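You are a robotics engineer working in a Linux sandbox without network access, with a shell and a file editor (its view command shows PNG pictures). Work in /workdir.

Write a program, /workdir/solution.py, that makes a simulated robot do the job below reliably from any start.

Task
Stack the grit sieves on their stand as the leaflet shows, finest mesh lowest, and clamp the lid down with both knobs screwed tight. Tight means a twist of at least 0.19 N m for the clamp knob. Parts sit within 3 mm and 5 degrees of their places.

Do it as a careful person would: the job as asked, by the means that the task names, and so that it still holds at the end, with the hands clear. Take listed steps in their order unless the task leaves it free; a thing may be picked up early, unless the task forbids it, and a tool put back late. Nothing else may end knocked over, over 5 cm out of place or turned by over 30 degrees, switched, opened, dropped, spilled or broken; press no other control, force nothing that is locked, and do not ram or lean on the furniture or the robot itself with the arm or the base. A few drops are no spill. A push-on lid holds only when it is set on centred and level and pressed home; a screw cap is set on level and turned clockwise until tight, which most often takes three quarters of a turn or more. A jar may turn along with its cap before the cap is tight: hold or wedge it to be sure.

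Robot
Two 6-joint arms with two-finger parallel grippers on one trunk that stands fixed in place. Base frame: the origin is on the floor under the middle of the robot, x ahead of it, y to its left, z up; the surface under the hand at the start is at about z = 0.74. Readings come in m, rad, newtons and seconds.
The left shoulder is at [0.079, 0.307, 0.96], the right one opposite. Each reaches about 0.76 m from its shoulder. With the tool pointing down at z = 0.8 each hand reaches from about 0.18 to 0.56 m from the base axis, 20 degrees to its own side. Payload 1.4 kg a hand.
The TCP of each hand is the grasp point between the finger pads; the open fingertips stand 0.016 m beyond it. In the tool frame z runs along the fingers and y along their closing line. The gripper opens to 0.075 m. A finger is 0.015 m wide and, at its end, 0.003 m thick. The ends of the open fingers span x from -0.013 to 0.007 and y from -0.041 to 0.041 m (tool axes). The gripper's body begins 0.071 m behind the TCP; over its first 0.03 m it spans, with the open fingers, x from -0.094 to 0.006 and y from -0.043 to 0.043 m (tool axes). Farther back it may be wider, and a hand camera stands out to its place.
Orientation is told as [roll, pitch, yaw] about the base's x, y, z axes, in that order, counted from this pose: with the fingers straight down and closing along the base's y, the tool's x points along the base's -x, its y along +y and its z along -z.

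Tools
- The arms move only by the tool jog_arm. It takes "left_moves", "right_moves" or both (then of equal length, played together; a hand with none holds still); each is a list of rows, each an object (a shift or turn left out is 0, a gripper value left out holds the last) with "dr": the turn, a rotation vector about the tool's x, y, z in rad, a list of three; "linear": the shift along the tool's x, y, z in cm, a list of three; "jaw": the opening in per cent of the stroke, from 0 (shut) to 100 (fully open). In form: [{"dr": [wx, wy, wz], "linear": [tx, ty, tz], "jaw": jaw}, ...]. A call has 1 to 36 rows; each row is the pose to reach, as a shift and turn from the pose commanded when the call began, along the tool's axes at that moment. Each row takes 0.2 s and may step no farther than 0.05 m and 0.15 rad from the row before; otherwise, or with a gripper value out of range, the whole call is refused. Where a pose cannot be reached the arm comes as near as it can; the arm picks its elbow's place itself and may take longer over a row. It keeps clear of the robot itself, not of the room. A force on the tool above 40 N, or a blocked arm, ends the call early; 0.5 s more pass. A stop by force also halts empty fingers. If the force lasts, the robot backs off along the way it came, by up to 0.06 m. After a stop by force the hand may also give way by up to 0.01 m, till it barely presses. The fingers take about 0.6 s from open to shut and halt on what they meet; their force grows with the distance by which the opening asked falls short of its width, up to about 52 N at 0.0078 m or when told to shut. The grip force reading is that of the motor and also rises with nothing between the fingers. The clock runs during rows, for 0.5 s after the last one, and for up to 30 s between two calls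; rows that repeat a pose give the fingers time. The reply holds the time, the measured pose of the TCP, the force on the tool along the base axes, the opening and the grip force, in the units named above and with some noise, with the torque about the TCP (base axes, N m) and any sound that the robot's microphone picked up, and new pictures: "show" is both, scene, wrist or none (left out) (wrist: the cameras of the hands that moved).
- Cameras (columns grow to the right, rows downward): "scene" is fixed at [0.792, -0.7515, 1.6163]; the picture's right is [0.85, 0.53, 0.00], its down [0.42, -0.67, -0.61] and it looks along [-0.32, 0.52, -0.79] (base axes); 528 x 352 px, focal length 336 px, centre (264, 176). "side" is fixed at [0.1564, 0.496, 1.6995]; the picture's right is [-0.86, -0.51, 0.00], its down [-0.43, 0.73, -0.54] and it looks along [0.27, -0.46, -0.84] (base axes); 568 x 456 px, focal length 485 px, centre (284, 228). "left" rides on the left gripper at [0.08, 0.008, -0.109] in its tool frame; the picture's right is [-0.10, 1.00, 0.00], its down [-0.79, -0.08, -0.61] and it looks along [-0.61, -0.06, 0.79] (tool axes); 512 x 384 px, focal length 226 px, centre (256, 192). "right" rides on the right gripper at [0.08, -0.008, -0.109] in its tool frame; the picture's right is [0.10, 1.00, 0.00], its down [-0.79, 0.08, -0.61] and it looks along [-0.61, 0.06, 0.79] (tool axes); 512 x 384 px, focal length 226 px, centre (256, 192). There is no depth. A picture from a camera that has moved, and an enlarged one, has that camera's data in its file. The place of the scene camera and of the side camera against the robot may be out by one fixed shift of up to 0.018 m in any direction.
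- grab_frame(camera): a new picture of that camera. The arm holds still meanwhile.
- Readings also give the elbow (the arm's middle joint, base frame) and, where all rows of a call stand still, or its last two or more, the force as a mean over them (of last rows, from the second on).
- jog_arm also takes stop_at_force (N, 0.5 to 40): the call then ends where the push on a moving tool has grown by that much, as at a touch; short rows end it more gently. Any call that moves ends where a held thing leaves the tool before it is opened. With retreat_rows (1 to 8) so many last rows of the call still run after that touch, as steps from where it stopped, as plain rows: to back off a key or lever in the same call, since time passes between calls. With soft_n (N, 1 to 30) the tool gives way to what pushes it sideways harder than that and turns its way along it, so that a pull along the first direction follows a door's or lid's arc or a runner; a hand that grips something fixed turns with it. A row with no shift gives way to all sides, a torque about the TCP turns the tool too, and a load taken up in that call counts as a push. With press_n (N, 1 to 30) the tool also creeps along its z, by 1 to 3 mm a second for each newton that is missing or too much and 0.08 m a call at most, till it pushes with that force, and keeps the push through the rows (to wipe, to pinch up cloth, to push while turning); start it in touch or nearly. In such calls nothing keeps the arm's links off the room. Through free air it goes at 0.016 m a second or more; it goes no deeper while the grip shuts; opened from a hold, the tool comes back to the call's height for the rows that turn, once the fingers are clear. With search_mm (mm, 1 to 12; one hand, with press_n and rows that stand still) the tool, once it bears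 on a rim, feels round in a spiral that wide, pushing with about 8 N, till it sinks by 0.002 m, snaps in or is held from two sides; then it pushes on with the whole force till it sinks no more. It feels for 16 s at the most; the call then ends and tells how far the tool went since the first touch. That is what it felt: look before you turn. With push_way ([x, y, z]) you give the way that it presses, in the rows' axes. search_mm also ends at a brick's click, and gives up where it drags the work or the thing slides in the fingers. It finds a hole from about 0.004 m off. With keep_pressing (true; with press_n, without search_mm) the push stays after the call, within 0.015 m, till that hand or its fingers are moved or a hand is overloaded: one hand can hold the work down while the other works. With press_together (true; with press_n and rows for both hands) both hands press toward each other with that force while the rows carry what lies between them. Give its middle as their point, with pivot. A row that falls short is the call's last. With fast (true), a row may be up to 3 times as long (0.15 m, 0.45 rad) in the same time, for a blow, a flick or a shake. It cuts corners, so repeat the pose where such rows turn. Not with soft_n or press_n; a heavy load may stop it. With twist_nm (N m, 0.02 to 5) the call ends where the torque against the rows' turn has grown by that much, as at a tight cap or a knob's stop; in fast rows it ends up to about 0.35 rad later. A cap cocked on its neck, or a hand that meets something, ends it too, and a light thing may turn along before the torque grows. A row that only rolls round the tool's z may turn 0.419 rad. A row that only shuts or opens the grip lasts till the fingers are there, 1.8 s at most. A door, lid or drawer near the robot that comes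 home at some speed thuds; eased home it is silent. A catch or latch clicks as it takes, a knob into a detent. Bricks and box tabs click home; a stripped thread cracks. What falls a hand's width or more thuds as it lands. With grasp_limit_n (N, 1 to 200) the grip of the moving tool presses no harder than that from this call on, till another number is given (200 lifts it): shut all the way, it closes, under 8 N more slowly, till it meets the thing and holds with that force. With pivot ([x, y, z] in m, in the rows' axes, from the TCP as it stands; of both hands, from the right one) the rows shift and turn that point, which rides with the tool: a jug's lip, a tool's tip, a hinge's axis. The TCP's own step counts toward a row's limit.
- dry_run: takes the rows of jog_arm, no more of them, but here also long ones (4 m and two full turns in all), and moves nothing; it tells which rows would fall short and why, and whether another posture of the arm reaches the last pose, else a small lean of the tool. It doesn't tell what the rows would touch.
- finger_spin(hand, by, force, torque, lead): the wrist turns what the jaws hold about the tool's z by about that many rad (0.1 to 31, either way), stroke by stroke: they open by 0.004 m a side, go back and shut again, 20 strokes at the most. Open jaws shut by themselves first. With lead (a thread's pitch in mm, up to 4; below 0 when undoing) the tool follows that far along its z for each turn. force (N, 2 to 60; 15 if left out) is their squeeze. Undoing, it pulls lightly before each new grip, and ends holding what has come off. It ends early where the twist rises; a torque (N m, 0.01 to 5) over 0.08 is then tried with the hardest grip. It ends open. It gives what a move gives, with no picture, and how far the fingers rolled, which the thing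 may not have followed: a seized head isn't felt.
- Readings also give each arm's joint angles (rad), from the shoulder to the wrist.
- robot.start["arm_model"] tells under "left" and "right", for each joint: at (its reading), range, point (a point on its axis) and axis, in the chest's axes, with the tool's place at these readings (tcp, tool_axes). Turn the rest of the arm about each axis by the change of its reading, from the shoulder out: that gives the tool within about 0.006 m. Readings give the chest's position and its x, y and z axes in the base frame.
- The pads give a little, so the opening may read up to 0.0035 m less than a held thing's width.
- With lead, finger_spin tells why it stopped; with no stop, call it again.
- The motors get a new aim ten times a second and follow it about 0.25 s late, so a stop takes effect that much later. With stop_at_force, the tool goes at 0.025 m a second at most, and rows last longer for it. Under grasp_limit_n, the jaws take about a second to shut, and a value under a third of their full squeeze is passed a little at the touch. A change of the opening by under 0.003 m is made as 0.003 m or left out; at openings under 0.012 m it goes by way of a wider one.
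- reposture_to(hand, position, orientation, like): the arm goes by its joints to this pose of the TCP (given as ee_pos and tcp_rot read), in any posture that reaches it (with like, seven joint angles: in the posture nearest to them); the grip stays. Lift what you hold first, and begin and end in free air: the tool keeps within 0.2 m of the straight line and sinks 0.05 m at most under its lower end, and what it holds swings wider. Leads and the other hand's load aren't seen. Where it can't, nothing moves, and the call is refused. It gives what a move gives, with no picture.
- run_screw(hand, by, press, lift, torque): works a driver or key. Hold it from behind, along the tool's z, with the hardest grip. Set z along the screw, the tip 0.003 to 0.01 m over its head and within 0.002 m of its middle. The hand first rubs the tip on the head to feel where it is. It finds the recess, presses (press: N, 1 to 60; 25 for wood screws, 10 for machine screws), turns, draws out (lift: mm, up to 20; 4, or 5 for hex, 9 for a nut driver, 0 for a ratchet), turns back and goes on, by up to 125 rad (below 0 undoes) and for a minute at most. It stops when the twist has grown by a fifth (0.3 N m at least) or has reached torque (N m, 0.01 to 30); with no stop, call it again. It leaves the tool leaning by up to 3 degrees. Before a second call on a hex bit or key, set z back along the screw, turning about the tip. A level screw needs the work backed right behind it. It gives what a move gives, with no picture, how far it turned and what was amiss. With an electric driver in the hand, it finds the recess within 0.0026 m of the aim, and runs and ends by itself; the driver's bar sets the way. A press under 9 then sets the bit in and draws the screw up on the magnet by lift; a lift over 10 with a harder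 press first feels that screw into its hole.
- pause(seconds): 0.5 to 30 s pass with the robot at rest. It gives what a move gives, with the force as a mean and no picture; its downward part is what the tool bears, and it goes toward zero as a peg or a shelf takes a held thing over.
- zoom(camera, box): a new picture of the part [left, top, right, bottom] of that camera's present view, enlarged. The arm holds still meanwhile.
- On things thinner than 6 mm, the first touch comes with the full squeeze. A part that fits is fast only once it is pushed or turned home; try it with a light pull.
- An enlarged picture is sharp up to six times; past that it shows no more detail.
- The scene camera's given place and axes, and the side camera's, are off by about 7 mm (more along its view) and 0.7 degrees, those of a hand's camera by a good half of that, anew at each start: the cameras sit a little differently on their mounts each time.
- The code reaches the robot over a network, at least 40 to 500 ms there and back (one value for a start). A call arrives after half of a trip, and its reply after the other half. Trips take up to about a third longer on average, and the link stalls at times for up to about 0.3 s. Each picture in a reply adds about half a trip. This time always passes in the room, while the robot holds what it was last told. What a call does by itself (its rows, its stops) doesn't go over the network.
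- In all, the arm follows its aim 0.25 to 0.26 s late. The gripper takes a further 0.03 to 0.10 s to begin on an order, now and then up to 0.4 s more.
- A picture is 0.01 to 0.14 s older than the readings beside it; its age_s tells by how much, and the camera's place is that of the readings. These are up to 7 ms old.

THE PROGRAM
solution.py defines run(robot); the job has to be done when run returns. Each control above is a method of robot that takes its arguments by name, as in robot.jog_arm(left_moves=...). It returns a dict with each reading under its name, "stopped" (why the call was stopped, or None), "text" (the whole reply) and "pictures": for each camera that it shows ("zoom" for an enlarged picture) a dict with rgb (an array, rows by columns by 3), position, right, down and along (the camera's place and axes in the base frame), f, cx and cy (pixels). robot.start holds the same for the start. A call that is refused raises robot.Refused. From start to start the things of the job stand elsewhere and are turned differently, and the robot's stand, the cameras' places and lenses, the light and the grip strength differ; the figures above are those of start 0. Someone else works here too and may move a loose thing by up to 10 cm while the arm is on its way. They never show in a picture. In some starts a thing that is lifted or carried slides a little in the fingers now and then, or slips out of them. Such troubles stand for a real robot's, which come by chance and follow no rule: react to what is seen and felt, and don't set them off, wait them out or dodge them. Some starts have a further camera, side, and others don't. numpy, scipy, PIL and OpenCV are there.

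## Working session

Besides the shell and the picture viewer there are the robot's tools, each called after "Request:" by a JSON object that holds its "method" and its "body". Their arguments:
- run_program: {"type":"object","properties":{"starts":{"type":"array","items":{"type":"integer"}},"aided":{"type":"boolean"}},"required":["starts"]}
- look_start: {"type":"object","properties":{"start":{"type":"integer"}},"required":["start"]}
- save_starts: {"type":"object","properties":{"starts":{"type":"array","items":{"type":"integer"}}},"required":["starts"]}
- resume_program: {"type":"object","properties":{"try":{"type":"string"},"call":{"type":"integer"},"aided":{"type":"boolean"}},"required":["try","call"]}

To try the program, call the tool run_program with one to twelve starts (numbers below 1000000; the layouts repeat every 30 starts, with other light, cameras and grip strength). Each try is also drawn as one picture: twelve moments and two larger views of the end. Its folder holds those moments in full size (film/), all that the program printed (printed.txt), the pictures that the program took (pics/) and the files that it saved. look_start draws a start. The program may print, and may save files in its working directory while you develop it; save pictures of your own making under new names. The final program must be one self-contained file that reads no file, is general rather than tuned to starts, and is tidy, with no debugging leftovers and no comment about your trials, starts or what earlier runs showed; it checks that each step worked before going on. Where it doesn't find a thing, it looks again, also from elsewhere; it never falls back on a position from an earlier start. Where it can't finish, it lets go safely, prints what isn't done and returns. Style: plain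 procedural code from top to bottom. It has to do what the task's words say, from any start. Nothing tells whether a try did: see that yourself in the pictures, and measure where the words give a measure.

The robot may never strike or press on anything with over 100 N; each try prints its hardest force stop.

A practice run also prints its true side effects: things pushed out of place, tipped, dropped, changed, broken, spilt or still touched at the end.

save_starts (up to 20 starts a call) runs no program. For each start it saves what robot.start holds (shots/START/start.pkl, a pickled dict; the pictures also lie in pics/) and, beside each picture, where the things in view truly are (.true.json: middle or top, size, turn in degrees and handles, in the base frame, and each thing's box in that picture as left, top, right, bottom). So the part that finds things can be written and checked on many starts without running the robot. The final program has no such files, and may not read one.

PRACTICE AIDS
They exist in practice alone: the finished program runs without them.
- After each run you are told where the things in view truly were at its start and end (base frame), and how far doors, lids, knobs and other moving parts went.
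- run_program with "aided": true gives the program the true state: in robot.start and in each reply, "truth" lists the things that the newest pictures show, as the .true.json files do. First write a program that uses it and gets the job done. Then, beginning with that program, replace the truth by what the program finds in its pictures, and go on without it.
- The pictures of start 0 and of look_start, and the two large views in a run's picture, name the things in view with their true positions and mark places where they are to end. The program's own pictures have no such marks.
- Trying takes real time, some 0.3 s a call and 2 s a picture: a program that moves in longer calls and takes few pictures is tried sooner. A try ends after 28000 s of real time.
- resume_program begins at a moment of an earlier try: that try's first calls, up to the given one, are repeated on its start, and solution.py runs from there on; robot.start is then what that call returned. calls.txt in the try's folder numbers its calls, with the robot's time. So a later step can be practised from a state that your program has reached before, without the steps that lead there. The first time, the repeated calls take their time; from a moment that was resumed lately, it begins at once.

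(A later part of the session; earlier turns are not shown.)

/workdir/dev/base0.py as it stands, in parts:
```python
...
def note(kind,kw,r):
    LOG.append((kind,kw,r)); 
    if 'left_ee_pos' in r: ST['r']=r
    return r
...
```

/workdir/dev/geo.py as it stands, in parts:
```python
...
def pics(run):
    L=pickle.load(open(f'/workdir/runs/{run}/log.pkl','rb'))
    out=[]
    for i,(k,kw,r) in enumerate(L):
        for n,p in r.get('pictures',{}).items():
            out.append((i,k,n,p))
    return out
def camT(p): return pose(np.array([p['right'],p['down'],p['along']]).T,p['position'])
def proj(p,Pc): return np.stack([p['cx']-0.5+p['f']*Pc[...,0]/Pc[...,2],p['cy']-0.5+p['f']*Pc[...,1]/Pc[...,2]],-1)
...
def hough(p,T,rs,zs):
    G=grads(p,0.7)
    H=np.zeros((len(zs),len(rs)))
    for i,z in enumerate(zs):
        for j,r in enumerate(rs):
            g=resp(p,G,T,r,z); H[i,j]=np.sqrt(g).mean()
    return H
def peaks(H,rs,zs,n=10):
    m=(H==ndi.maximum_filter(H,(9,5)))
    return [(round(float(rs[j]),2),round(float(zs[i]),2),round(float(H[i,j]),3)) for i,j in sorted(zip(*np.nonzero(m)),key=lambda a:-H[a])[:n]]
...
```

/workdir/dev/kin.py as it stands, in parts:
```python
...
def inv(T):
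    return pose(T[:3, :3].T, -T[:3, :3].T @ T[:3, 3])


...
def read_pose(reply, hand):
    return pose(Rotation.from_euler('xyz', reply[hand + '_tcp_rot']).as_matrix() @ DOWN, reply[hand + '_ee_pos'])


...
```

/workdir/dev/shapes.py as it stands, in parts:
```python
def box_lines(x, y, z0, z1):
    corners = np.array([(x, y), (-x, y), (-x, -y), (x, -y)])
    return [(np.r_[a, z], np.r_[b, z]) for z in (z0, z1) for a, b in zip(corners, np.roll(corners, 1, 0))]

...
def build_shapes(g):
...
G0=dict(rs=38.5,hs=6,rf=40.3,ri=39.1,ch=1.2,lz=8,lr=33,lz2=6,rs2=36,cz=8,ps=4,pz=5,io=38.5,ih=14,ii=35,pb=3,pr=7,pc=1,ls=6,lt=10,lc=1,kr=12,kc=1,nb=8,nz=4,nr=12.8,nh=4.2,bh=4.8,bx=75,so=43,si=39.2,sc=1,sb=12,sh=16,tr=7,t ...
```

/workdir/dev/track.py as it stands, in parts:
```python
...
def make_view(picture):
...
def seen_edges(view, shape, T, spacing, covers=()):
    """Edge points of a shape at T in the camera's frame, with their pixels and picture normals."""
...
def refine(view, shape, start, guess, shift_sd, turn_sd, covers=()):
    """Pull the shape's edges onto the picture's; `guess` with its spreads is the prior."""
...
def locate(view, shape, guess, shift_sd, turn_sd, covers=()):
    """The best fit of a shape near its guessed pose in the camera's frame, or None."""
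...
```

View /tmp/m.png

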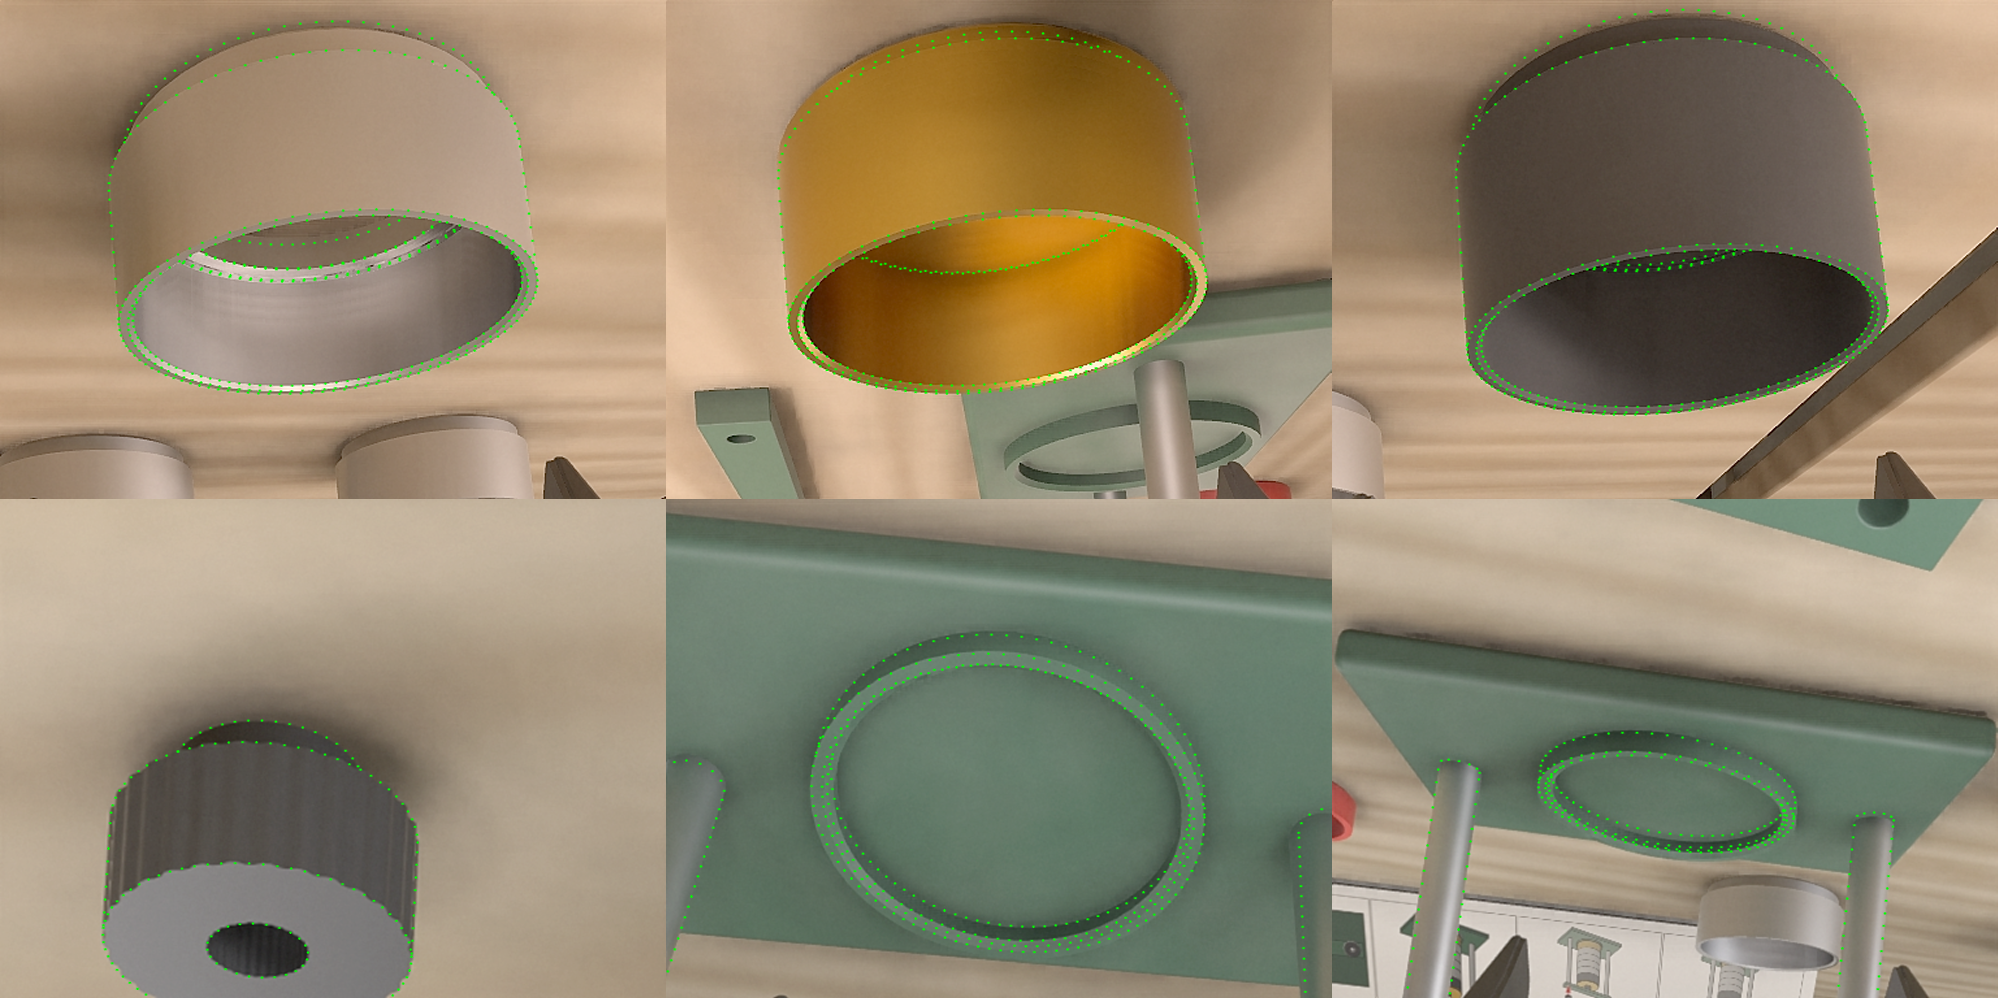

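```bash
cd /workdir/dev; cat > /tmp/c.py <<'E'
import sys,time,json; sys.path.insert(0,'/workdir/dev')
from geo import *
from scipy import ndimage
exec(open('/workdir/dev/track.py').read());exec(open('/workdir/dev/shapes.py').read())
D=pickle.load(open('/tmp/geo.pkl','rb'))
g=dict(G0); g.update(rf=40.2,ri=39.2,ch=1.0,lz=8,lz2=7.7,rs2=36,hs=8,rs=38.5,ps=4,pz=4,nb=8,nz=5,ih=12.5,pb=2,lt=11.5,ls=8,kr=13,bx=76,bh=4.8,so=45,si=40,sh=21,sc=0.01,tz=220,tr=7,sb=16)
n,p,T,G=D[18];v=make_view(p)
for bx in (75,76,77,78,79,80):
    S=build_shapes({**g,'bx':bx});b=S['bar']
    b['turned']=b['turned']*3; b['lines']=b['lines']+[l for l in b['lines'] if abs(l[0][0]-l[1][0])<.01]*5
    f=locate(v,b,G,0.008,0.03); print(bx,f['score'],(camT(p)@f['T'])[:3,3])
for bh in (4.4,4.6,4.8,5,5.2,5.5):
    S=build_shapes({**g,'bx':78,'bh':bh});b=S['bar']
    b['turned']=b['turned']*3; b['lines']=b['lines']+[l for l in b['lines'] if abs(l[0][0]-l[1][0])<.01]*5
    f=locate(v,b,G,0.008,0.03); print(bh,f['score'])
idx=(19,20,23,22);V={i:make_view(D[i][1]) for i in idx};Ts={i:D[i][3] for i in idx}
g['bx']=78
def ev(g,wide=False,keep=False):
    S=build_shapes(g);sc=[]
    for i in idx:
        f=locate(V[i],S['stand'],Ts[i],0.006,0.03) if wide else refine(V[i],S['stand'],Ts[i],Ts[i],0.004,0.02)
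        sc.append(f['score'])
        if keep:Ts[i]=f['T']
    return np.mean(sc)
for rnd,steps in enumerate((np.arange(-2,2.1,.5),np.arange(-1,1.1,.25),np.arange(-.6,.61,.2))):
    ev(g,True,True)
    for k in ['so','si','sh','sb','tr']:
        sc=[ev({**g,k:g[k]+s}) for s in steps]
        g[k]=round(float(g[k]+steps[int(np.argmax(sc))]),2); ev(g,False,True)
        if rnd==2: print(k,g[k],np.round(sc,3))
for i in idx: print((camT(D[i][1])@Ts[i])[:3,2:].T.ravel())
S=build_shapes(g)
def overlay(v,shape,T,k=1):
    im=cv2.resize(v['rgb'][:,:,::-1],None,fx=k,fy=k,interpolation=cv2.INTER_CUBIC)
    for a in (seen_edges(v,shape,T,9)[1]+.5)*k-.5: cv2.circle(im,tuple(np.round(a*16).astype(int)),10,(0,255,0),-1,cv2.LINE_AA,4)
    return im
S['stand']['lines']=box_lines(.1,.06,0,g['sb']/1000)
ims=[overlay(V[i],S['stand'],Ts[i],1.3) for i in idx]
cv2.imwrite('/tmp/m.png',np.vstack([np.hstack(ims[i:i+2]) for i in (0,2)]))
# spigot
S=build_shapes(g)
for i in (3,6,9,15,1,2,8):
    n,p,T,G=D[i];v=make_view(p);f=locate(v,S[n],G,0.006,0.03)
    rs,zs=np.arange(34,43,.1),np.arange(-4,12,.2)
    print(n,peaks(hough(p,f['T'],rs,zs),rs,zs,5))
E
python3 /tmp/c.py
```

```text
75 0.6570974808568413 [ 0.3265 -0.1325  0.7312]
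76 0.657235938385337 [ 0.3245 -0.134   0.7352]
77 0.6776277959620988 [ 0.3245 -0.134   0.7351]
78 0.7782291284590056 [ 0.3245 -0.1337  0.7353]
79 0.6878334615103684 [ 0.3245 -0.1343  0.7351]
80 0.6595751047240122 [ 0.3245 -0.134   0.7352]
4.4 0.7128930047847746
4.6 0.7690192126514007
4.8 0.7782291284590056
5 0.7244479001994262
5.2 0.6910122852132132
5.5 0.6444388969339898
so 44.95 [0.398 0.405 0.408 0.409 0.409 0.402 0.405]
si 41.2 [0.402 0.4   0.398 0.409 0.409 0.4   0.389]
sh 20.75 [0.389 0.399 0.408 0.409 0.403 0.39  0.377]
sb 16.0 [0.376 0.388 0.402 0.409 0.407 0.399 0.389]
tr 7.2 [0.382 0.391 0.394 0.408 0.41  0.398 0.393]
[-0.0591  0.0119  0.9981  0.4672 -0.0899  0.7507]
[ 0.0137 -0.0084  0.9999  0.4681 -0.0907  0.7512]
[-0.0258  0.0319  0.999   0.4588 -0.0969  0.7395]
[-0.0076  0.033   0.9993  0.4722 -0.0983  0.7362]
frame [(41.1, 3.6, 0.611), (41.5, 7.4, 0.587), (42.9, 4.8, 0.566), (42.3, 4.6, 0.547), (38.4, 1.2, 0.547)]
pan [(42.4, 2.2, 0.703), (41.7, 1.0, 0.665), (40.5, -1.2, 0.601), (40.9, 3.0, 0.6), (39.6, -2.2, 0.58)]
collar [(41.6, 7.4, 0.639), (42.0, 8.0, 0.636), (40.8, 6.8, 0.581), (41.2, 3.6, 0.567), (42.1, 4.6, 0.559)]
lid [(41.0, 11.6, 0.799), (42.2, 10.8, 0.78), (38.7, 1.6, 0.542), (37.9, 0.6, 0.539), (38.3, 1.0, 0.538)]
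frame [(34.0, 7.0, 0.524), (39.7, 3.2, 0.515), (41.5, 7.0, 0.515), (41.1, 4.8, 0.494), (35.1, 6.2, 0.494)]
frame [(34.0, 6.4, 0.562), (41.5, 6.2, 0.528), (39.1, 1.0, 0.515), (40.5, 4.2, 0.512), (42.1, 8.2, 0.506)]
collar [(35.1, 0.6, 0.638), (37.1, 7.6, 0.575), (41.4, 5.8, 0.563), (42.1, 8.0, 0.563), (37.5, -2.8, 0.558)]
```

View /tmp/m.png

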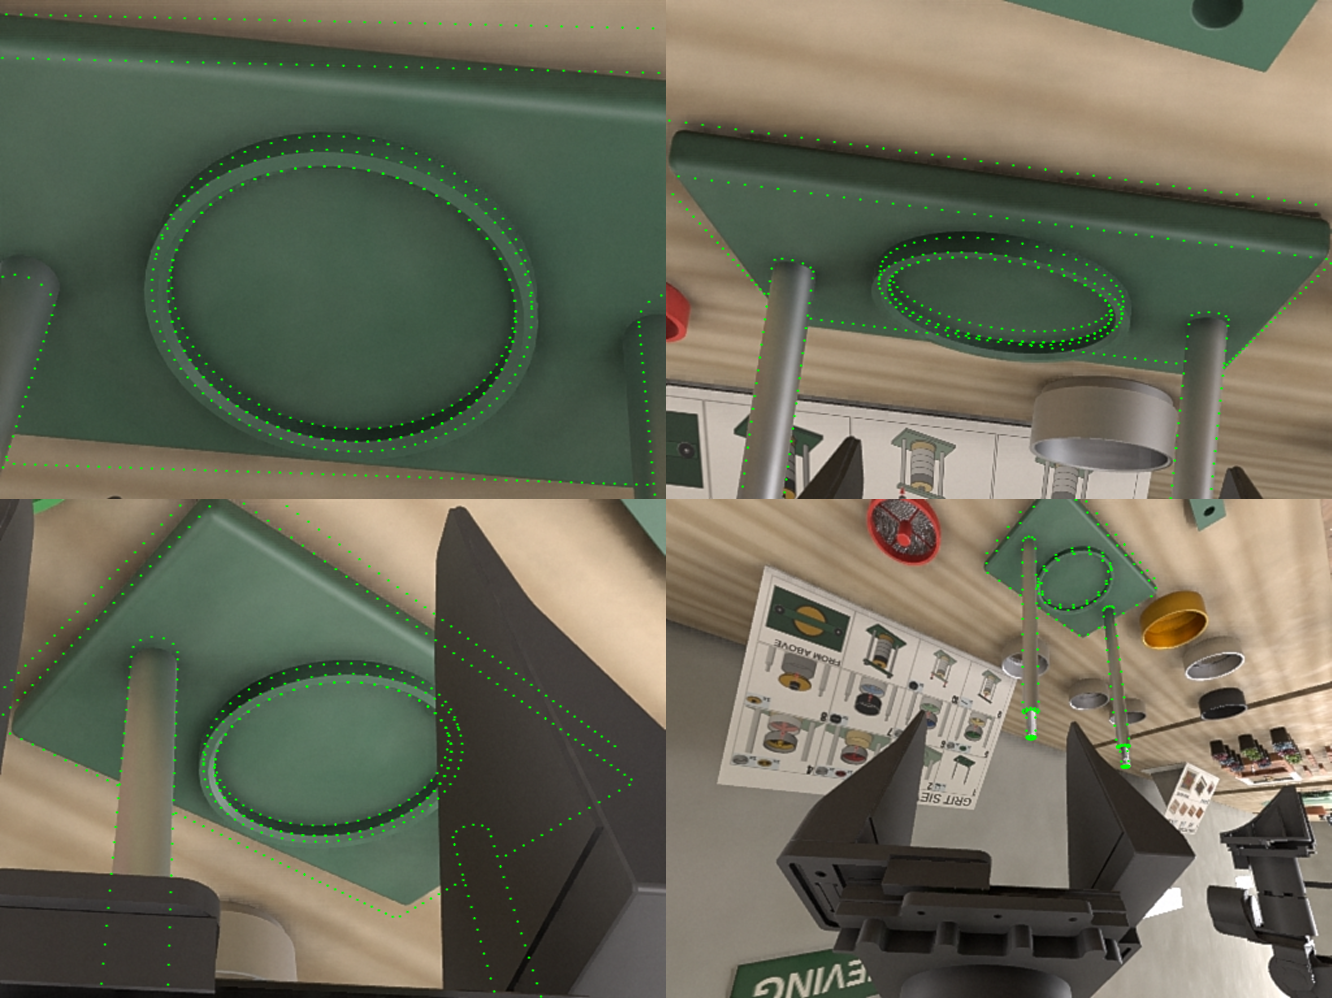

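```bash
cd /workdir/dev; cat > /tmp/c.py <<'E'
import sys,time,json,itertools; sys.path.insert(0,'/workdir/dev')
from geo import *
from scipy import ndimage
exec(open('/workdir/dev/track.py').read());exec(open('/workdir/dev/shapes.py').read())
D=pickle.load(open('/tmp/geo.pkl','rb'))
g=dict(G0); g.update(bx=78,so=48,si=43,sh=22,sc=0.01,tz=220,tr=7,sb=16)
idx=(19,20,23);V={i:make_view(D[i][1]) for i in idx};Ts={i:D[i][3] for i in idx}
def ringonly(g):
    s=build_shapes(g)['stand'];s['turned']=s['turned'][:1];s['middle']=np.array([0,0,.02]);s['radius']=.045;return s
res=[]
for so,sh in itertools.product((46.5,47,47.5,48,48.5),(20,21,22,23,24)):
    s=ringonly({**g,'so':so,'sh':sh})
    fs=[locate(V[i],s,Ts[i],0.006,0.04) for i in idx]
    res.append((np.mean([f['score'] for f in fs]),so,sh,fs))
res.sort(key=lambda r:-r[0])
for r in res[:5]: print(r[:3])
_,g['so'],g['sh'],fs=res[0]
for i,f in zip(idx,fs): Ts[i]=f['T'];print((camT(D[i][1])@Ts[i])[:3,2:].T.ravel())
S=build_shapes(g)
def overlay(v,shape,T,k=1):
    im=cv2.resize(v['rgb'][:,:,::-1],None,fx=k,fy=k,interpolation=cv2.INTER_CUBIC)
    for a in (seen_edges(v,shape,T,9)[1]+.5)*k-.5: cv2.circle(im,tuple(np.round(a*16).astype(int)),10,(0,255,0),-1,cv2.LINE_AA,4)
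    return im
S['stand']['lines']=box_lines(.1,.06,0,g['sb']/1000)
ims=[overlay(V[i],S['stand'],Ts[i],1.2) for i in idx]
cv2.imwrite('/tmp/m.png',np.hstack(ims))
pickle.dump((g,Ts),open('/tmp/st.pkl','wb'))
E
python3 /tmp/c.py
```

```text
(np.float64(0.47050459411342094), 47.5, 21)
(np.float64(0.4567543399656917), 47, 23)
(np.float64(0.4528723698976583), 48.5, 21)
(np.float64(0.44623882873542103), 47, 21)
(np.float64(0.4380196379064824), 46.5, 23)
[-0.0555  0.002   0.9984  0.4749 -0.0904  0.7425]
[-0.0525 -0.02    0.9985  0.4706 -0.0906  0.7522]
[-0.0288  0.0369  0.9988  0.4645 -0.0904  0.7321]
```

View /tmp/m.png

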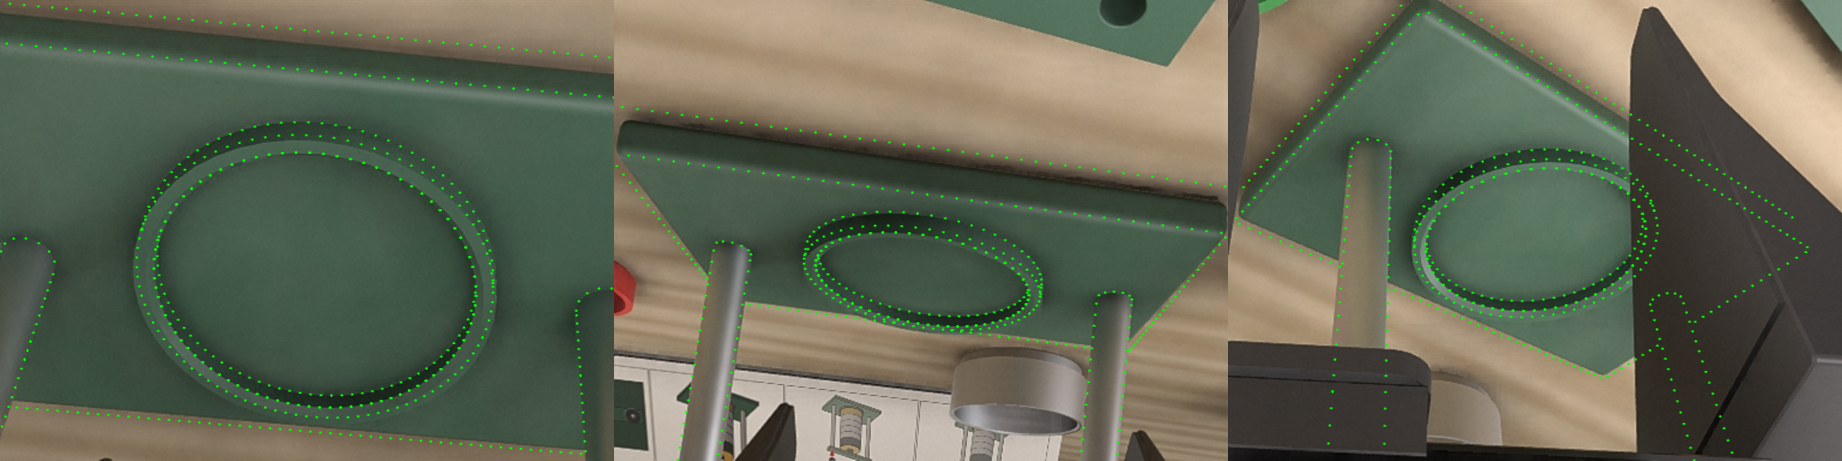

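```bash
cd /workdir/dev; cat > /tmp/c2.py <<'E'
import sys,time,json,itertools; sys.path.insert(0,'/workdir/dev')
from geo import *
from scipy import ndimage
exec(open('/workdir/dev/track.py').read());exec(open('/workdir/dev/shapes.py').read())
D=pickle.load(open('/tmp/geo.pkl','rb'))
g,Ts=pickle.load(open('/tmp/st.pkl','rb'))
idx=(19,20,23);V={i:make_view(D[i][1]) for i in idx}
res=[]
for so,si,sh in itertools.product((47,47.5,48,48.5),(42.5,43,43.5),(21,22,23)):
    s=build_shapes({**g,'so':so,'sh':sh,'si':si})['stand']
    fs=[locate(V[i],s,Ts[i],0.002,0.02) for i in idx]
    res.append((np.mean([f['score'] for f in fs]),so,si,sh,fs))
res.sort(key=lambda r:-r[0])
for r in res[:5]: print(r[:4])
_,g['so'],g['si'],g['sh'],fs=res[0]
for i,f in zip(idx,fs): Ts[i]=f['T'];print((camT(D[i][1])@Ts[i])[:3,2:].T.ravel(),f['score'])
S=build_shapes(g)
ims=[]
for i in (19,23):
    v=V[i];im=cv2.resize(np.clip(v['rgb'][:,:,::-1]*2.-40,0,255).astype(np.uint8),None,fx=3,fy=3,interpolation=cv2.INTER_CUBIC)
    for a in (seen_edges(v,S['stand'],Ts[i],14)[1]+.5)*3-.5: cv2.circle(im,tuple(np.round(a*16).astype(int)),20,(0,0,255),-1,cv2.LINE_AA,4)
    ims.append(im[280:1080,320:1280] if i==19 else im[280:1080,250:1210])
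cv2.imwrite('/tmp/m.png',np.hstack(ims))
E
python3 /tmp/c2.py
```

```text
(np.float64(0.45479640233389884), 47.5, 42.5, 21)
(np.float64(0.45444811946516855), 48.5, 43, 21)
(np.float64(0.45418368220671756), 48, 43, 21)
(np.float64(0.45114745330306366), 48, 42.5, 21)
(np.float64(0.44109924784303417), 47, 43, 21)
[-0.0568  0.0115  0.9982  0.4733 -0.0902  0.7443] 0.47605045774546223
[-0.0516 -0.0112  0.9987  0.4706 -0.0902  0.7525] 0.4533432642583529
[-0.0271  0.0317  0.999   0.4636 -0.0916  0.7334] 0.4349954849978815
```

View /tmp/m.png

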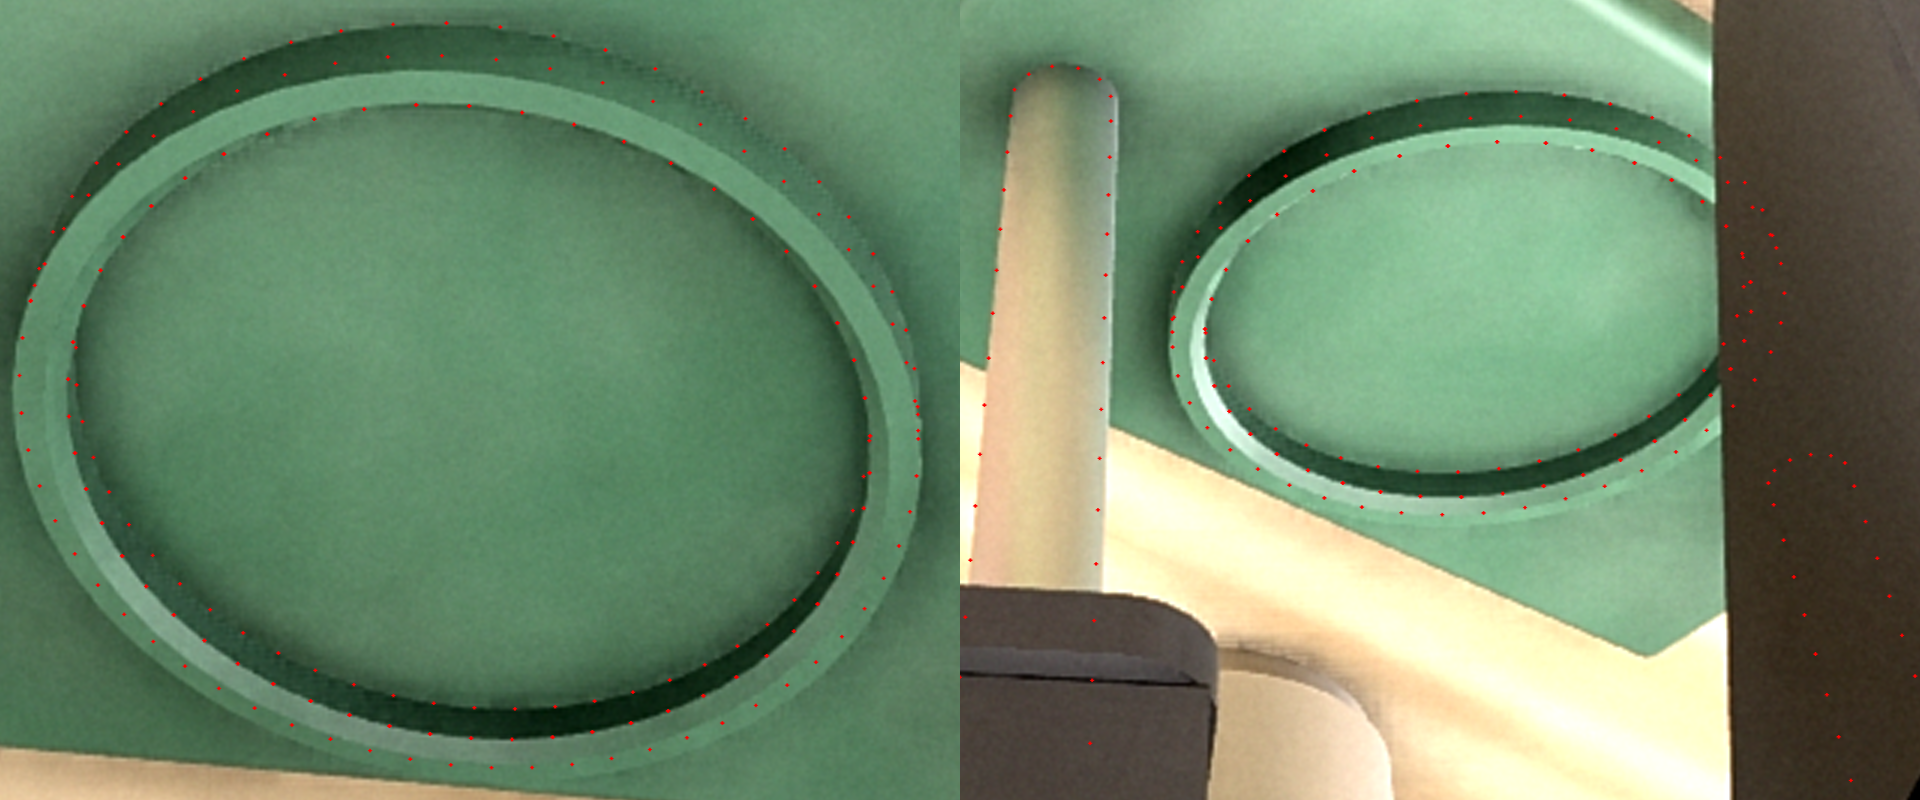

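```bash
cd /workdir/dev; cat > /tmp/c2.py <<'E'
import sys,time,json,itertools; sys.path.insert(0,'/workdir/dev')
from geo import *
from scipy import ndimage
exec(open('/workdir/dev/track.py').read());exec(open('/workdir/dev/shapes.py').read())
D=pickle.load(open('/tmp/geo.pkl','rb'))
g,Ts=pickle.load(open('/tmp/st.pkl','rb'))
g.update(so=48,si=42.6,sh=23,sc=2,tr=7)
idx=(19,20,23);V={i:make_view(D[i][1]) for i in (19,20,21,22,23)}
Ts[21]=D[21][3];Ts[22]=D[22][3]
def ev(g,idx,wide=False,keep=False):
    S=build_shapes(g);sc=[]
    for i in idx:
        f=locate(V[i],S['stand'],Ts[i],0.005,0.03) if wide else refine(V[i],S['stand'],Ts[i],Ts[i],0.004,0.02)
        sc.append(f['score'])
        if keep:Ts[i]=f['T']
    return np.mean(sc)
for rnd,steps in enumerate((np.arange(-1,1.1,.25),np.arange(-.6,.61,.2))):
    ev(g,idx,True,True)
    for k in ['so','si','sh','sc','tr']:
        sc=[ev({**g,k:g[k]+s},idx) for s in steps]
        g[k]=round(float(g[k]+steps[int(np.argmax(sc))]),2); ev(g,idx,False,True)
        if rnd==1: print(k,g[k],np.round(sc,3))
for i in idx: print((camT(D[i][1])@Ts[i])[:3,2:].T.ravel())
for tz in np.arange(218,224,.5): print(tz,round(ev({**g,'tz':tz},(21,),True),3),end='; ')
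print()
g['tz']=221
for sb in np.arange(10,20,1): print(sb,round(ev({**g,'sb':sb,'sh':sb+g['sh']-16},(22,),True),3),end='; ')
E
python3 /tmp/c2.py
```

```text
so 48.0 [0.469 0.511 0.584 0.604 0.556 0.493 0.464]
si 42.6 [0.44  0.48  0.543 0.604 0.589 0.513 0.468]
sh 22.95 [0.492 0.524 0.569 0.604 0.607 0.579 0.524]
sc 2.0 [0.439 0.482 0.541 0.608 0.607 0.534 0.469]
tr 7.5 [0.561 0.562 0.577 0.608 0.582 0.538 0.547]
[-0.0492  0.0101  0.9986  0.474  -0.0903  0.7439]
[-0.0482 -0.0107  0.9988  0.4715 -0.0903  0.7523]
[-0.0263  0.0312  0.9991  0.4642 -0.091   0.7328]
218.0 0.419; 218.5 0.423; 219.0 0.42; 219.5 0.422; 220.0 0.418; 220.5 0.454; 221.0 0.458; 221.5 0.435; 222.0 0.456; 222.5 0.44; 223.0 0.45; 223.5 0.436; 
10 0.39; 11 0.387; 12 0.39; 13 0.416; 14 0.386; 15 0.418; 16 0.417; 17 0.419; 18 0.417; 19 0.41; 
```

```bash
cd /workdir/dev; cat > /tmp/c3.py <<'E'
import sys; sys.path.insert(0,'/workdir/dev')
from geo import *
L=pickle.load(open('/workdir/runs/004_start0/log.pkl','rb'))
ims=[];last=None;k=0
for i,(kind,kw,r) in enumerate(L):
    if 'left_ee_pos' in r and kind!='zoom': last=r
    if kind=='zoom':
        k+=1
        if k in(8,9):
            p=r['pictures']['zoom'];T=inv(camT(p))@read_pose(last,'left')
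            a,b=np.meshgrid(np.arange(-.13,.13,.0004),np.arange(-.27,.04,.0004))
            P=np.stack([a,0*a,b],-1) if k==8 else np.stack([0*a-.03,a,b],-1)
            u=proj(p,P@T[:3,:3].T+T[:3,3]).astype(np.float32)
            im=cv2.remap((255*(p['rgb'][:,:,::-1]/255.)**.6).astype(np.uint8),u[...,0],u[...,1],cv2.INTER_CUBIC)
            for x in np.arange(-.12,.13,.02):
                c=int((x+.13)/.0004);im[::4,c]=(0,0,255);cv2.putText(im,f'{x*1000:.0f}',(c-12,12),0,.4,(0,0,255))
            for z in np.arange(-.26,.04,.02):
                c=int((z+.27)/.0004);im[c,::4]=(0,0,255);cv2.putText(im,f'{z*1000:.0f}',(0,c),0,.4,(0,0,255))
            ims.append(im)
cv2.imwrite('/tmp/m.png',np.hstack(ims))
# plate: top-down at z
ims=[]
for s,z in ((13,.9),(15,.9)):
    st=pickle.load(open(f'/workdir/shots/{s}/start.pkl','rb'));p=st['pictures']['scene'];T=inv(camT(p))
    y,x=np.meshgrid(np.arange(.6,-.6,-.002),np.arange(.3,-.3,-.002))
    u=proj(p,np.stack([x,y,0*x+z],-1)@T[:3,:3].T+T[:3,3]).astype(np.float32)
    im=cv2.remap(p['rgb'][:,:,::-1],u[...,0],u[...,1],cv2.INTER_CUBIC)
    im[::25,::3]=(0,0,255);im[::3,::50]=(0,0,255);ims.append(im)
cv2.imwrite('/tmp/m2.png',np.hstack(ims))
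E
python3 /tmp/c3.py
```

```text
(no output)
```

View /tmp/m.png

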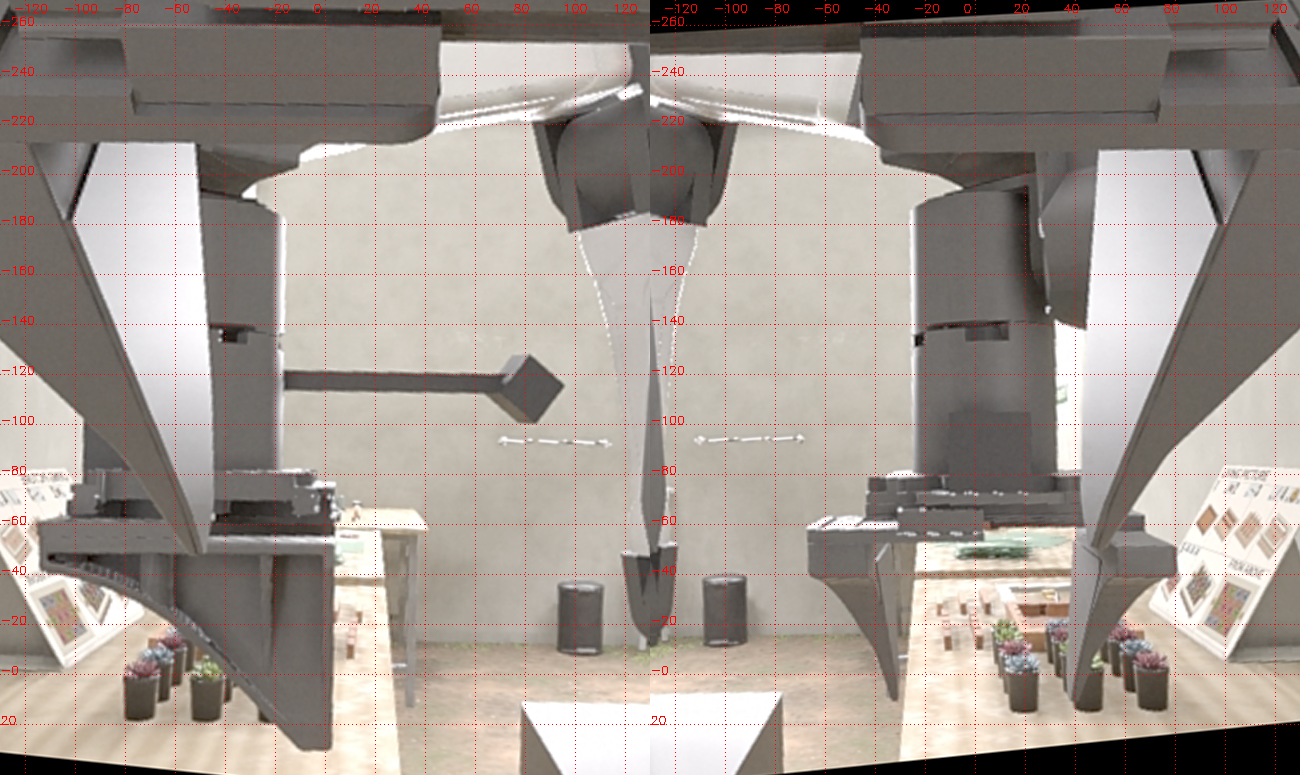

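View /tmp/m2.png

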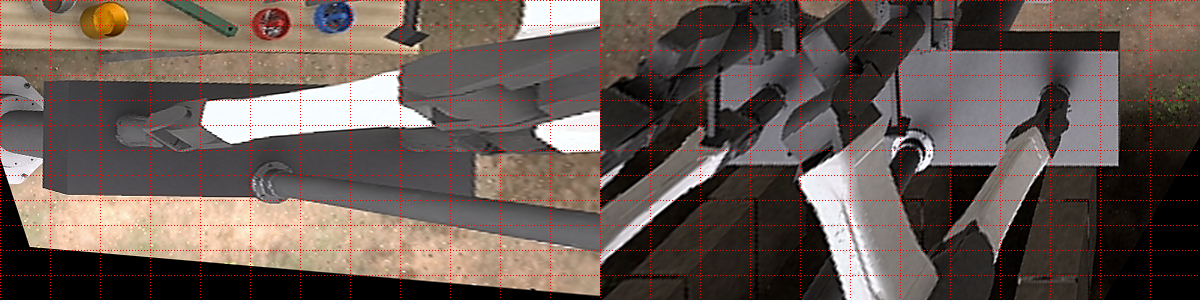

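```bash
cd /workdir/dev
cat > kin.py <<'E'
import numpy as np
import cv2
from scipy import ndimage
from scipy.optimize import least_squares
from scipy.spatial.transform import Rotation

HANDS = ('left', 'right')
SIDE = {'left': -1.0, 'right': 1.0}
DOWN = np.diag([-1.0, 1.0, -1.0])
Q_LOW = np.array([-2.0, -1.535, 0.035, -1.535, 0.035, -2.059])
Q_HIGH = np.array([2.0, 2.059, 3.054, 1.535, 3.106, 2.059])
UPPER, FORE, FORE_BEND, WRIST = 0.264, np.hypot(0.06, 0.245), np.arctan2(0.06, 0.245), 0.074
TCP_OFFSET = np.array([0.044, 0.0, 0.1663])
TABLE = 0.74


def rot(axis, angle):
    """Rotation matrices about a coordinate axis, for one angle or an array of them."""
    R = np.zeros(np.shape(angle) + (3, 3))
    i, j = (axis + 1) % 3, (axis + 2) % 3
    R[..., axis, axis] = 1
    R[..., i, i] = R[..., j, j] = np.cos(angle)
    R[..., j, i] = np.sin(angle)
    R[..., i, j] = -R[..., j, i]
    return R


def expm(v):
    return Rotation.from_rotvec(v).as_matrix()


def logm(R):
    return Rotation.from_matrix(R).as_rotvec()


def pose(R, p):
    T = np.zeros(np.broadcast_shapes(np.shape(R)[:-2], np.shape(p)[:-1]) + (4, 4))
    T[..., :3, :3], T[..., :3, 3], T[..., 3, 3] = R, p, 1
    return T


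def inv(T):
    return np.linalg.inv(T)


def shifted(T, shift):
    return pose(T[..., :3, :3], T[..., :3, 3] + shift)


def tool_rotation(yaw, pitch=0.0):
    """Fingers closing level, leaning by `pitch` from straight down toward the heading `yaw`."""
    return rot(2, yaw) @ rot(1, -np.asarray(pitch)) @ DOWN


def arm_base(hand):
    return np.array([0.06, -0.3 * SIDE[hand], 0.96])


def links(hand, q):
    """Frames of the upper arm, forearm, wrist and tool for joint angles q (one set or many)."""
    s = SIDE[hand]
    R1 = rot(2, s * q[..., 0])
    R2 = R1 @ rot(1, q[..., 1])
    R3 = R2 @ rot(1, q[..., 2])
    R4 = R3 @ rot(1, q[..., 3])
    R6 = R4 @ rot(0, s * (q[..., 4] - np.pi / 2)) @ rot(2, s * q[..., 5])
    shoulder = arm_base(hand) + 0.02 * R1[..., 0]
    elbow = shoulder + UPPER * R2[..., 2]
    wrist = elbow + R3 @ [-0.06, 0, 0.245]
    return pose(R2, shoulder), pose(R3, elbow), pose(R4, wrist), pose(R6, wrist + WRIST * R4[..., 2] + R6 @ TCP_OFFSET)


def fk(hand, q):
    return links(hand, q)[3]


def ik(hand, T):
    """Elbow-up joint angles for tool poses, and the room left to the nearest limit (below 0: out of reach)."""
    s = SIDE[hand]
    R = T[..., :3, :3]
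    hub = T[..., :3, 3] - R @ TCP_OFFSET - arm_base(hand)
    heading = np.arctan2(hub[..., 1], hub[..., 0])
    M = rot(2, -heading) @ R
    swing = -np.arcsin(np.clip(M[..., 1, 2], -1, 1))
    pitch = np.arctan2(M[..., 0, 2], M[..., 2, 2]) % (2 * np.pi)
    roll = np.arctan2(M[..., 1, 0], M[..., 1, 1])
    r = np.hypot(hub[..., 0], hub[..., 1]) - 0.02 - WRIST * np.sin(pitch)
    z = hub[..., 2] - WRIST * np.cos(pitch)
    bend = np.arccos(np.clip((r * r + z * z - UPPER ** 2 - FORE ** 2) / (2 * UPPER * FORE), -1, 1))
    lift = np.arctan2(r, z) - np.arctan2(FORE * np.sin(bend), UPPER + FORE * np.cos(bend))
    q = np.stack([s * heading, lift, bend + FORE_BEND, pitch - lift - bend - FORE_BEND, s * swing + np.pi / 2, s * roll], -1)
    return q, np.minimum(np.minimum(q - Q_LOW, Q_HIGH - q).min(-1), (bend - 0.15) / 2)


def read_pose(reply, hand):
    return pose(Rotation.from_euler('xyz', reply[hand + '_tcp_rot']).as_matrix() @ DOWN, reply[hand + '_ee_pos'])


def read_joints(reply, hand):
    return np.array(reply[hand + '_joint angles'])[[0, 1, 3, 4, 5, 6]]
E
cat > plan.py <<'E'
FINGER_BALLS = np.array([(x, 0.8 * r, z, r) for z, r, xs in (
    (0.012, 0.004, (-0.007, 0.002)), (0.001, 0.006, (-0.023, -0.011, 0.0)),
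    (-0.013, 0.008, (-0.041, -0.028, -0.015, -0.002)), (-0.03, 0.011, (-0.062, -0.043, -0.024, -0.005)),
    (-0.05, 0.016, (-0.081, -0.057, -0.033, -0.009))) for x in xs])
HAND_BALLS = np.array([(x, y, -0.07, 0.018) for x in (-0.08, -0.056, -0.032, -0.008) for y in (-0.03, 0, 0.03)]
                      + [(-0.044, 0, z, 0.034) for z in (-0.1, -0.125, -0.15, -0.172)] + [(-0.078, 0, -0.095, 0.022)]
                      + [(x, 0, -0.113, 0.011) for x in (0, 0.02, 0.04, 0.06)] + [(0.082, 0, -0.111, 0.022)])
LINK_BALLS = (np.array([(0, 0, z, 0.05) for z in (0.1, 0.18, 0.26)]),
              np.array([(-0.06, 0, z, 0.042) for z in (0.03, 0.08, 0.125, 0.165, 0.205, 0.245)]),
              np.array([(-0.06, 0, 0.074, 0.038), (-0.05, 0, 0.035, 0.038)]))


def block(x, y, top, radius, half=(0, 0), yaw=0.0, bottom=0.0):
    """An upright obstacle with a rounded-rectangle footprint."""
    return x, y, yaw, half[0], half[1], radius, (top + bottom) / 2, (top - bottom) / 2


def tool_balls(opening, load=()):
    finger = FINGER_BALLS + [0, opening / 2, 0, 0]
    return np.vstack([finger, finger * [1, -1, 1, 1], HAND_BALLS, np.reshape(load, (-1, 4))])


def body(hand, q, balls):
    """Centres and radii of the balls that cover the arm, tool first."""
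    frames = links(hand, q)
    sets = list(zip(frames[3:] + frames[:3], (balls,) + LINK_BALLS))
    centres = [b[:, :3] @ np.swapaxes(T[..., :3, :3], -1, -2) + T[..., None, :3, 3] for T, b in sets]
    return np.concatenate(centres, -2), np.concatenate([b[:, 3] for _, b in sets])


def gaps(centres, radii, blocks):
    """Each ball's distance to the nearest block."""
    centres = centres.astype(np.float32)
    x, y, z = (np.ascontiguousarray(centres[..., i]) for i in range(3))
    best = np.full(x.shape, 1.0, np.float32)
    for bx, by, yaw, hx, hy, radius, bz, hz in np.array(blocks, np.float32).reshape(-1, 8):
        u, v = x - bx, y - by
        if hx or hy:
            c, s = np.cos(yaw), np.sin(yaw)
            u, v = np.maximum(abs(c * u + s * v) - hx, 0), np.maximum(abs(c * v - s * u) - hy, 0)
        side, up = np.maximum(np.sqrt(u * u + v * v) - radius, 0), np.maximum(abs(z - bz) - hz, 0)
        best = np.minimum(best, side * side + up * up)
    return np.sqrt(best) - radii


def route(start, goal, room, wanted):
    """Joint waypoints from start to goal with `room(q)` of `wanted` or more, less near a tight end."""
    scale = np.array([0.5, 0.45, 0.35, 0.25, 0.2, 0.12])
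    ends = np.minimum(room(np.array([start, goal])), wanted) - 0.002

    def free_share(a, b):
        n = int(np.linalg.norm((b - a) * scale) / 0.008) + 2
        q = a + np.outer(np.arange(1, n + 1) / n, b - a)
        need = np.minimum.reduce([end + 0.15 * np.maximum(np.linalg.norm((q - tip) * scale, axis=1) - 0.02, 0)
                                  for end, tip in zip(ends, (start, goal))] + [np.full(n, wanted)])
        bad = np.flatnonzero(room(q) < need)
        return bad[0] / n if len(bad) else 1.0

    def grow(tree, target):
        near = int(np.argmin(np.linalg.norm((np.array([q for q, _ in tree]) - target) * scale, axis=1)))
        share = free_share(tree[near][0], target)
        if share > 0:
            tree.append((tree[near][0] + share * (target - tree[near][0]), near))
        return share

    def branch(tree):
        at, path = len(tree) - 1, []
        while at is not None:
            q, at = tree[at]
            path.append(q)
        return path

    if free_share(start, goal) == 1:
        return [start, goal]
    rng = np.random.default_rng(0)
    trees = [(start, None)], [(goal, None)]
    for turn in range(1500):
        mine, other = trees[turn % 2], trees[1 - turn % 2]
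        centre = mine[rng.integers(len(mine))][0] if rng.random() < 0.6 else start + rng.random() * (goal - start)
        target = np.clip(centre + rng.normal(size=6) * rng.choice([0.02, 0.05, 0.1]) / scale, Q_LOW + 0.1, Q_HIGH - 0.1)
        if grow(mine, target) > 0 and grow(other, mine[-1][0]) == 1:
            path = branch(trees[0])[::-1] + branch(trees[1])[1:]
            for _ in range(80):
                i, j = np.sort(rng.integers(len(path) - 1, size=2))
                a, b = (path[k] + rng.random() * (path[k + 1] - path[k]) for k in (i, j))
                if i < j and free_share(a, b) == 1:
                    path = path[:i + 1] + [a, b] + path[j + 1:]
            return path
    return None
E
cat > e4.py <<'E'
import pickle
LOG=[]
def call(robot,name,**kw):
    r=getattr(robot,name)(**kw); LOG.append((name,kw,r)); return r
def run(robot):
    r=robot.start; LOG.append(('start',{},r))
    rng=np.random.default_rng(1)
    blocks=[block(0.03,0,0.9,0,(0.12,0.44),bottom=0.83),block(0.72,0,0.9,0,(0.12,1)),block(0.78,0,1.02,0,(0.12,1))]
    things=[t for t in r['truth'] if 'leaf' not in t['name'] and 'eche' not in t['name']]
    for t in things:
        x,y,_=t['centre']
        if t['name']=='sieve stand':
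            a=np.radians(t['yaw'])
            blocks+=[block(x+k*np.cos(a),y+k*np.sin(a),0.986,0.008) for k in(-.078,.078)]
    try:
      for h in HANDS:
        o='left' if h=='right' else 'right'
        oc,orad=body(o,read_joints(r,o),tool_balls(0.075))
        B=blocks+[block(c[0],c[1],c[2]+rr,rr,bottom=c[2]-rr) for c,rr in zip(oc[34::3],orad[34::3]+0.01)]
        def room(q):
            c,rad=body(h,q,tool_balls(0.075))
            return np.minimum(np.minimum(gaps(c,rad,B),c[...,2]-rad-0.765).min(-1),ik(h,fk(h,q))[1])
        qs=[]
        while len(qs)<30:
            t=things[rng.integers(len(things))];p=np.array(t['centre']);p[2]=0.76
            d=p-arm_base(h);az=np.arctan2(d[1],d[0])
            R=tool_rotation(az+rng.uniform(-1.3,1.3),rng.uniform(0,0.8))
            T=pose(R,p-R@np.array([-.3,0,.95])*rng.uniform(0.2,0.36)-R@[0.08,0,-0.109])
            q,m=ik(h,T)
            if m>0.06 and room(q)>0.04: qs.append(q)
        q=read_joints(r,h)
        for k in range(31):
            if k<30: g=qs.pop(int(np.argmin([np.linalg.norm(a-q) for a in qs])))
            else: g=ik(h,pose(tool_rotation(-SIDE[h]*0.5,0.2),[0.25,-SIDE[h]*0.42,1.0]))[0]
            path=route(q,g,room,0.04)
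            if path is None: print('no path');continue
            Q=[]
            for a,b in zip(path,path[1:]):
                n=int(max(np.linalg.norm((b-a)*[.5,.45,.35,.25,.2,.05])/0.025,np.abs(b-a).sum()/0.14))+1
                Q+=[a+(b-a)*(i+1)/n for i in range(n)]
            C=read_pose(r,h)
            while Q:
                part,Q=Q[:35],Q[35:]
                Ts=fk(h,np.array(part+[part[-1]]));D=inv(C)@Ts
                r=call(robot,'jog_arm',**{h+'_moves':[{'dr':logm(d[:3,:3]).tolist(),'linear':(100*d[:3,3]).tolist(),'jaw':0} for d in D]},show='none' if Q else 'wrist')
                C=Ts[-1]
                if r['stopped']: print(r['stopped']);break
            q=read_joints(r,h)
            print(h,k,np.round(1000*(read_pose(r,h)-C)[:3,3],1),r[h+'_force'])
    finally:
        pickle.dump(LOG,open('log.pkl','wb'))
E
cat kin.py plan.py e4.py > ../solution.py
```

```text
(no output)
```

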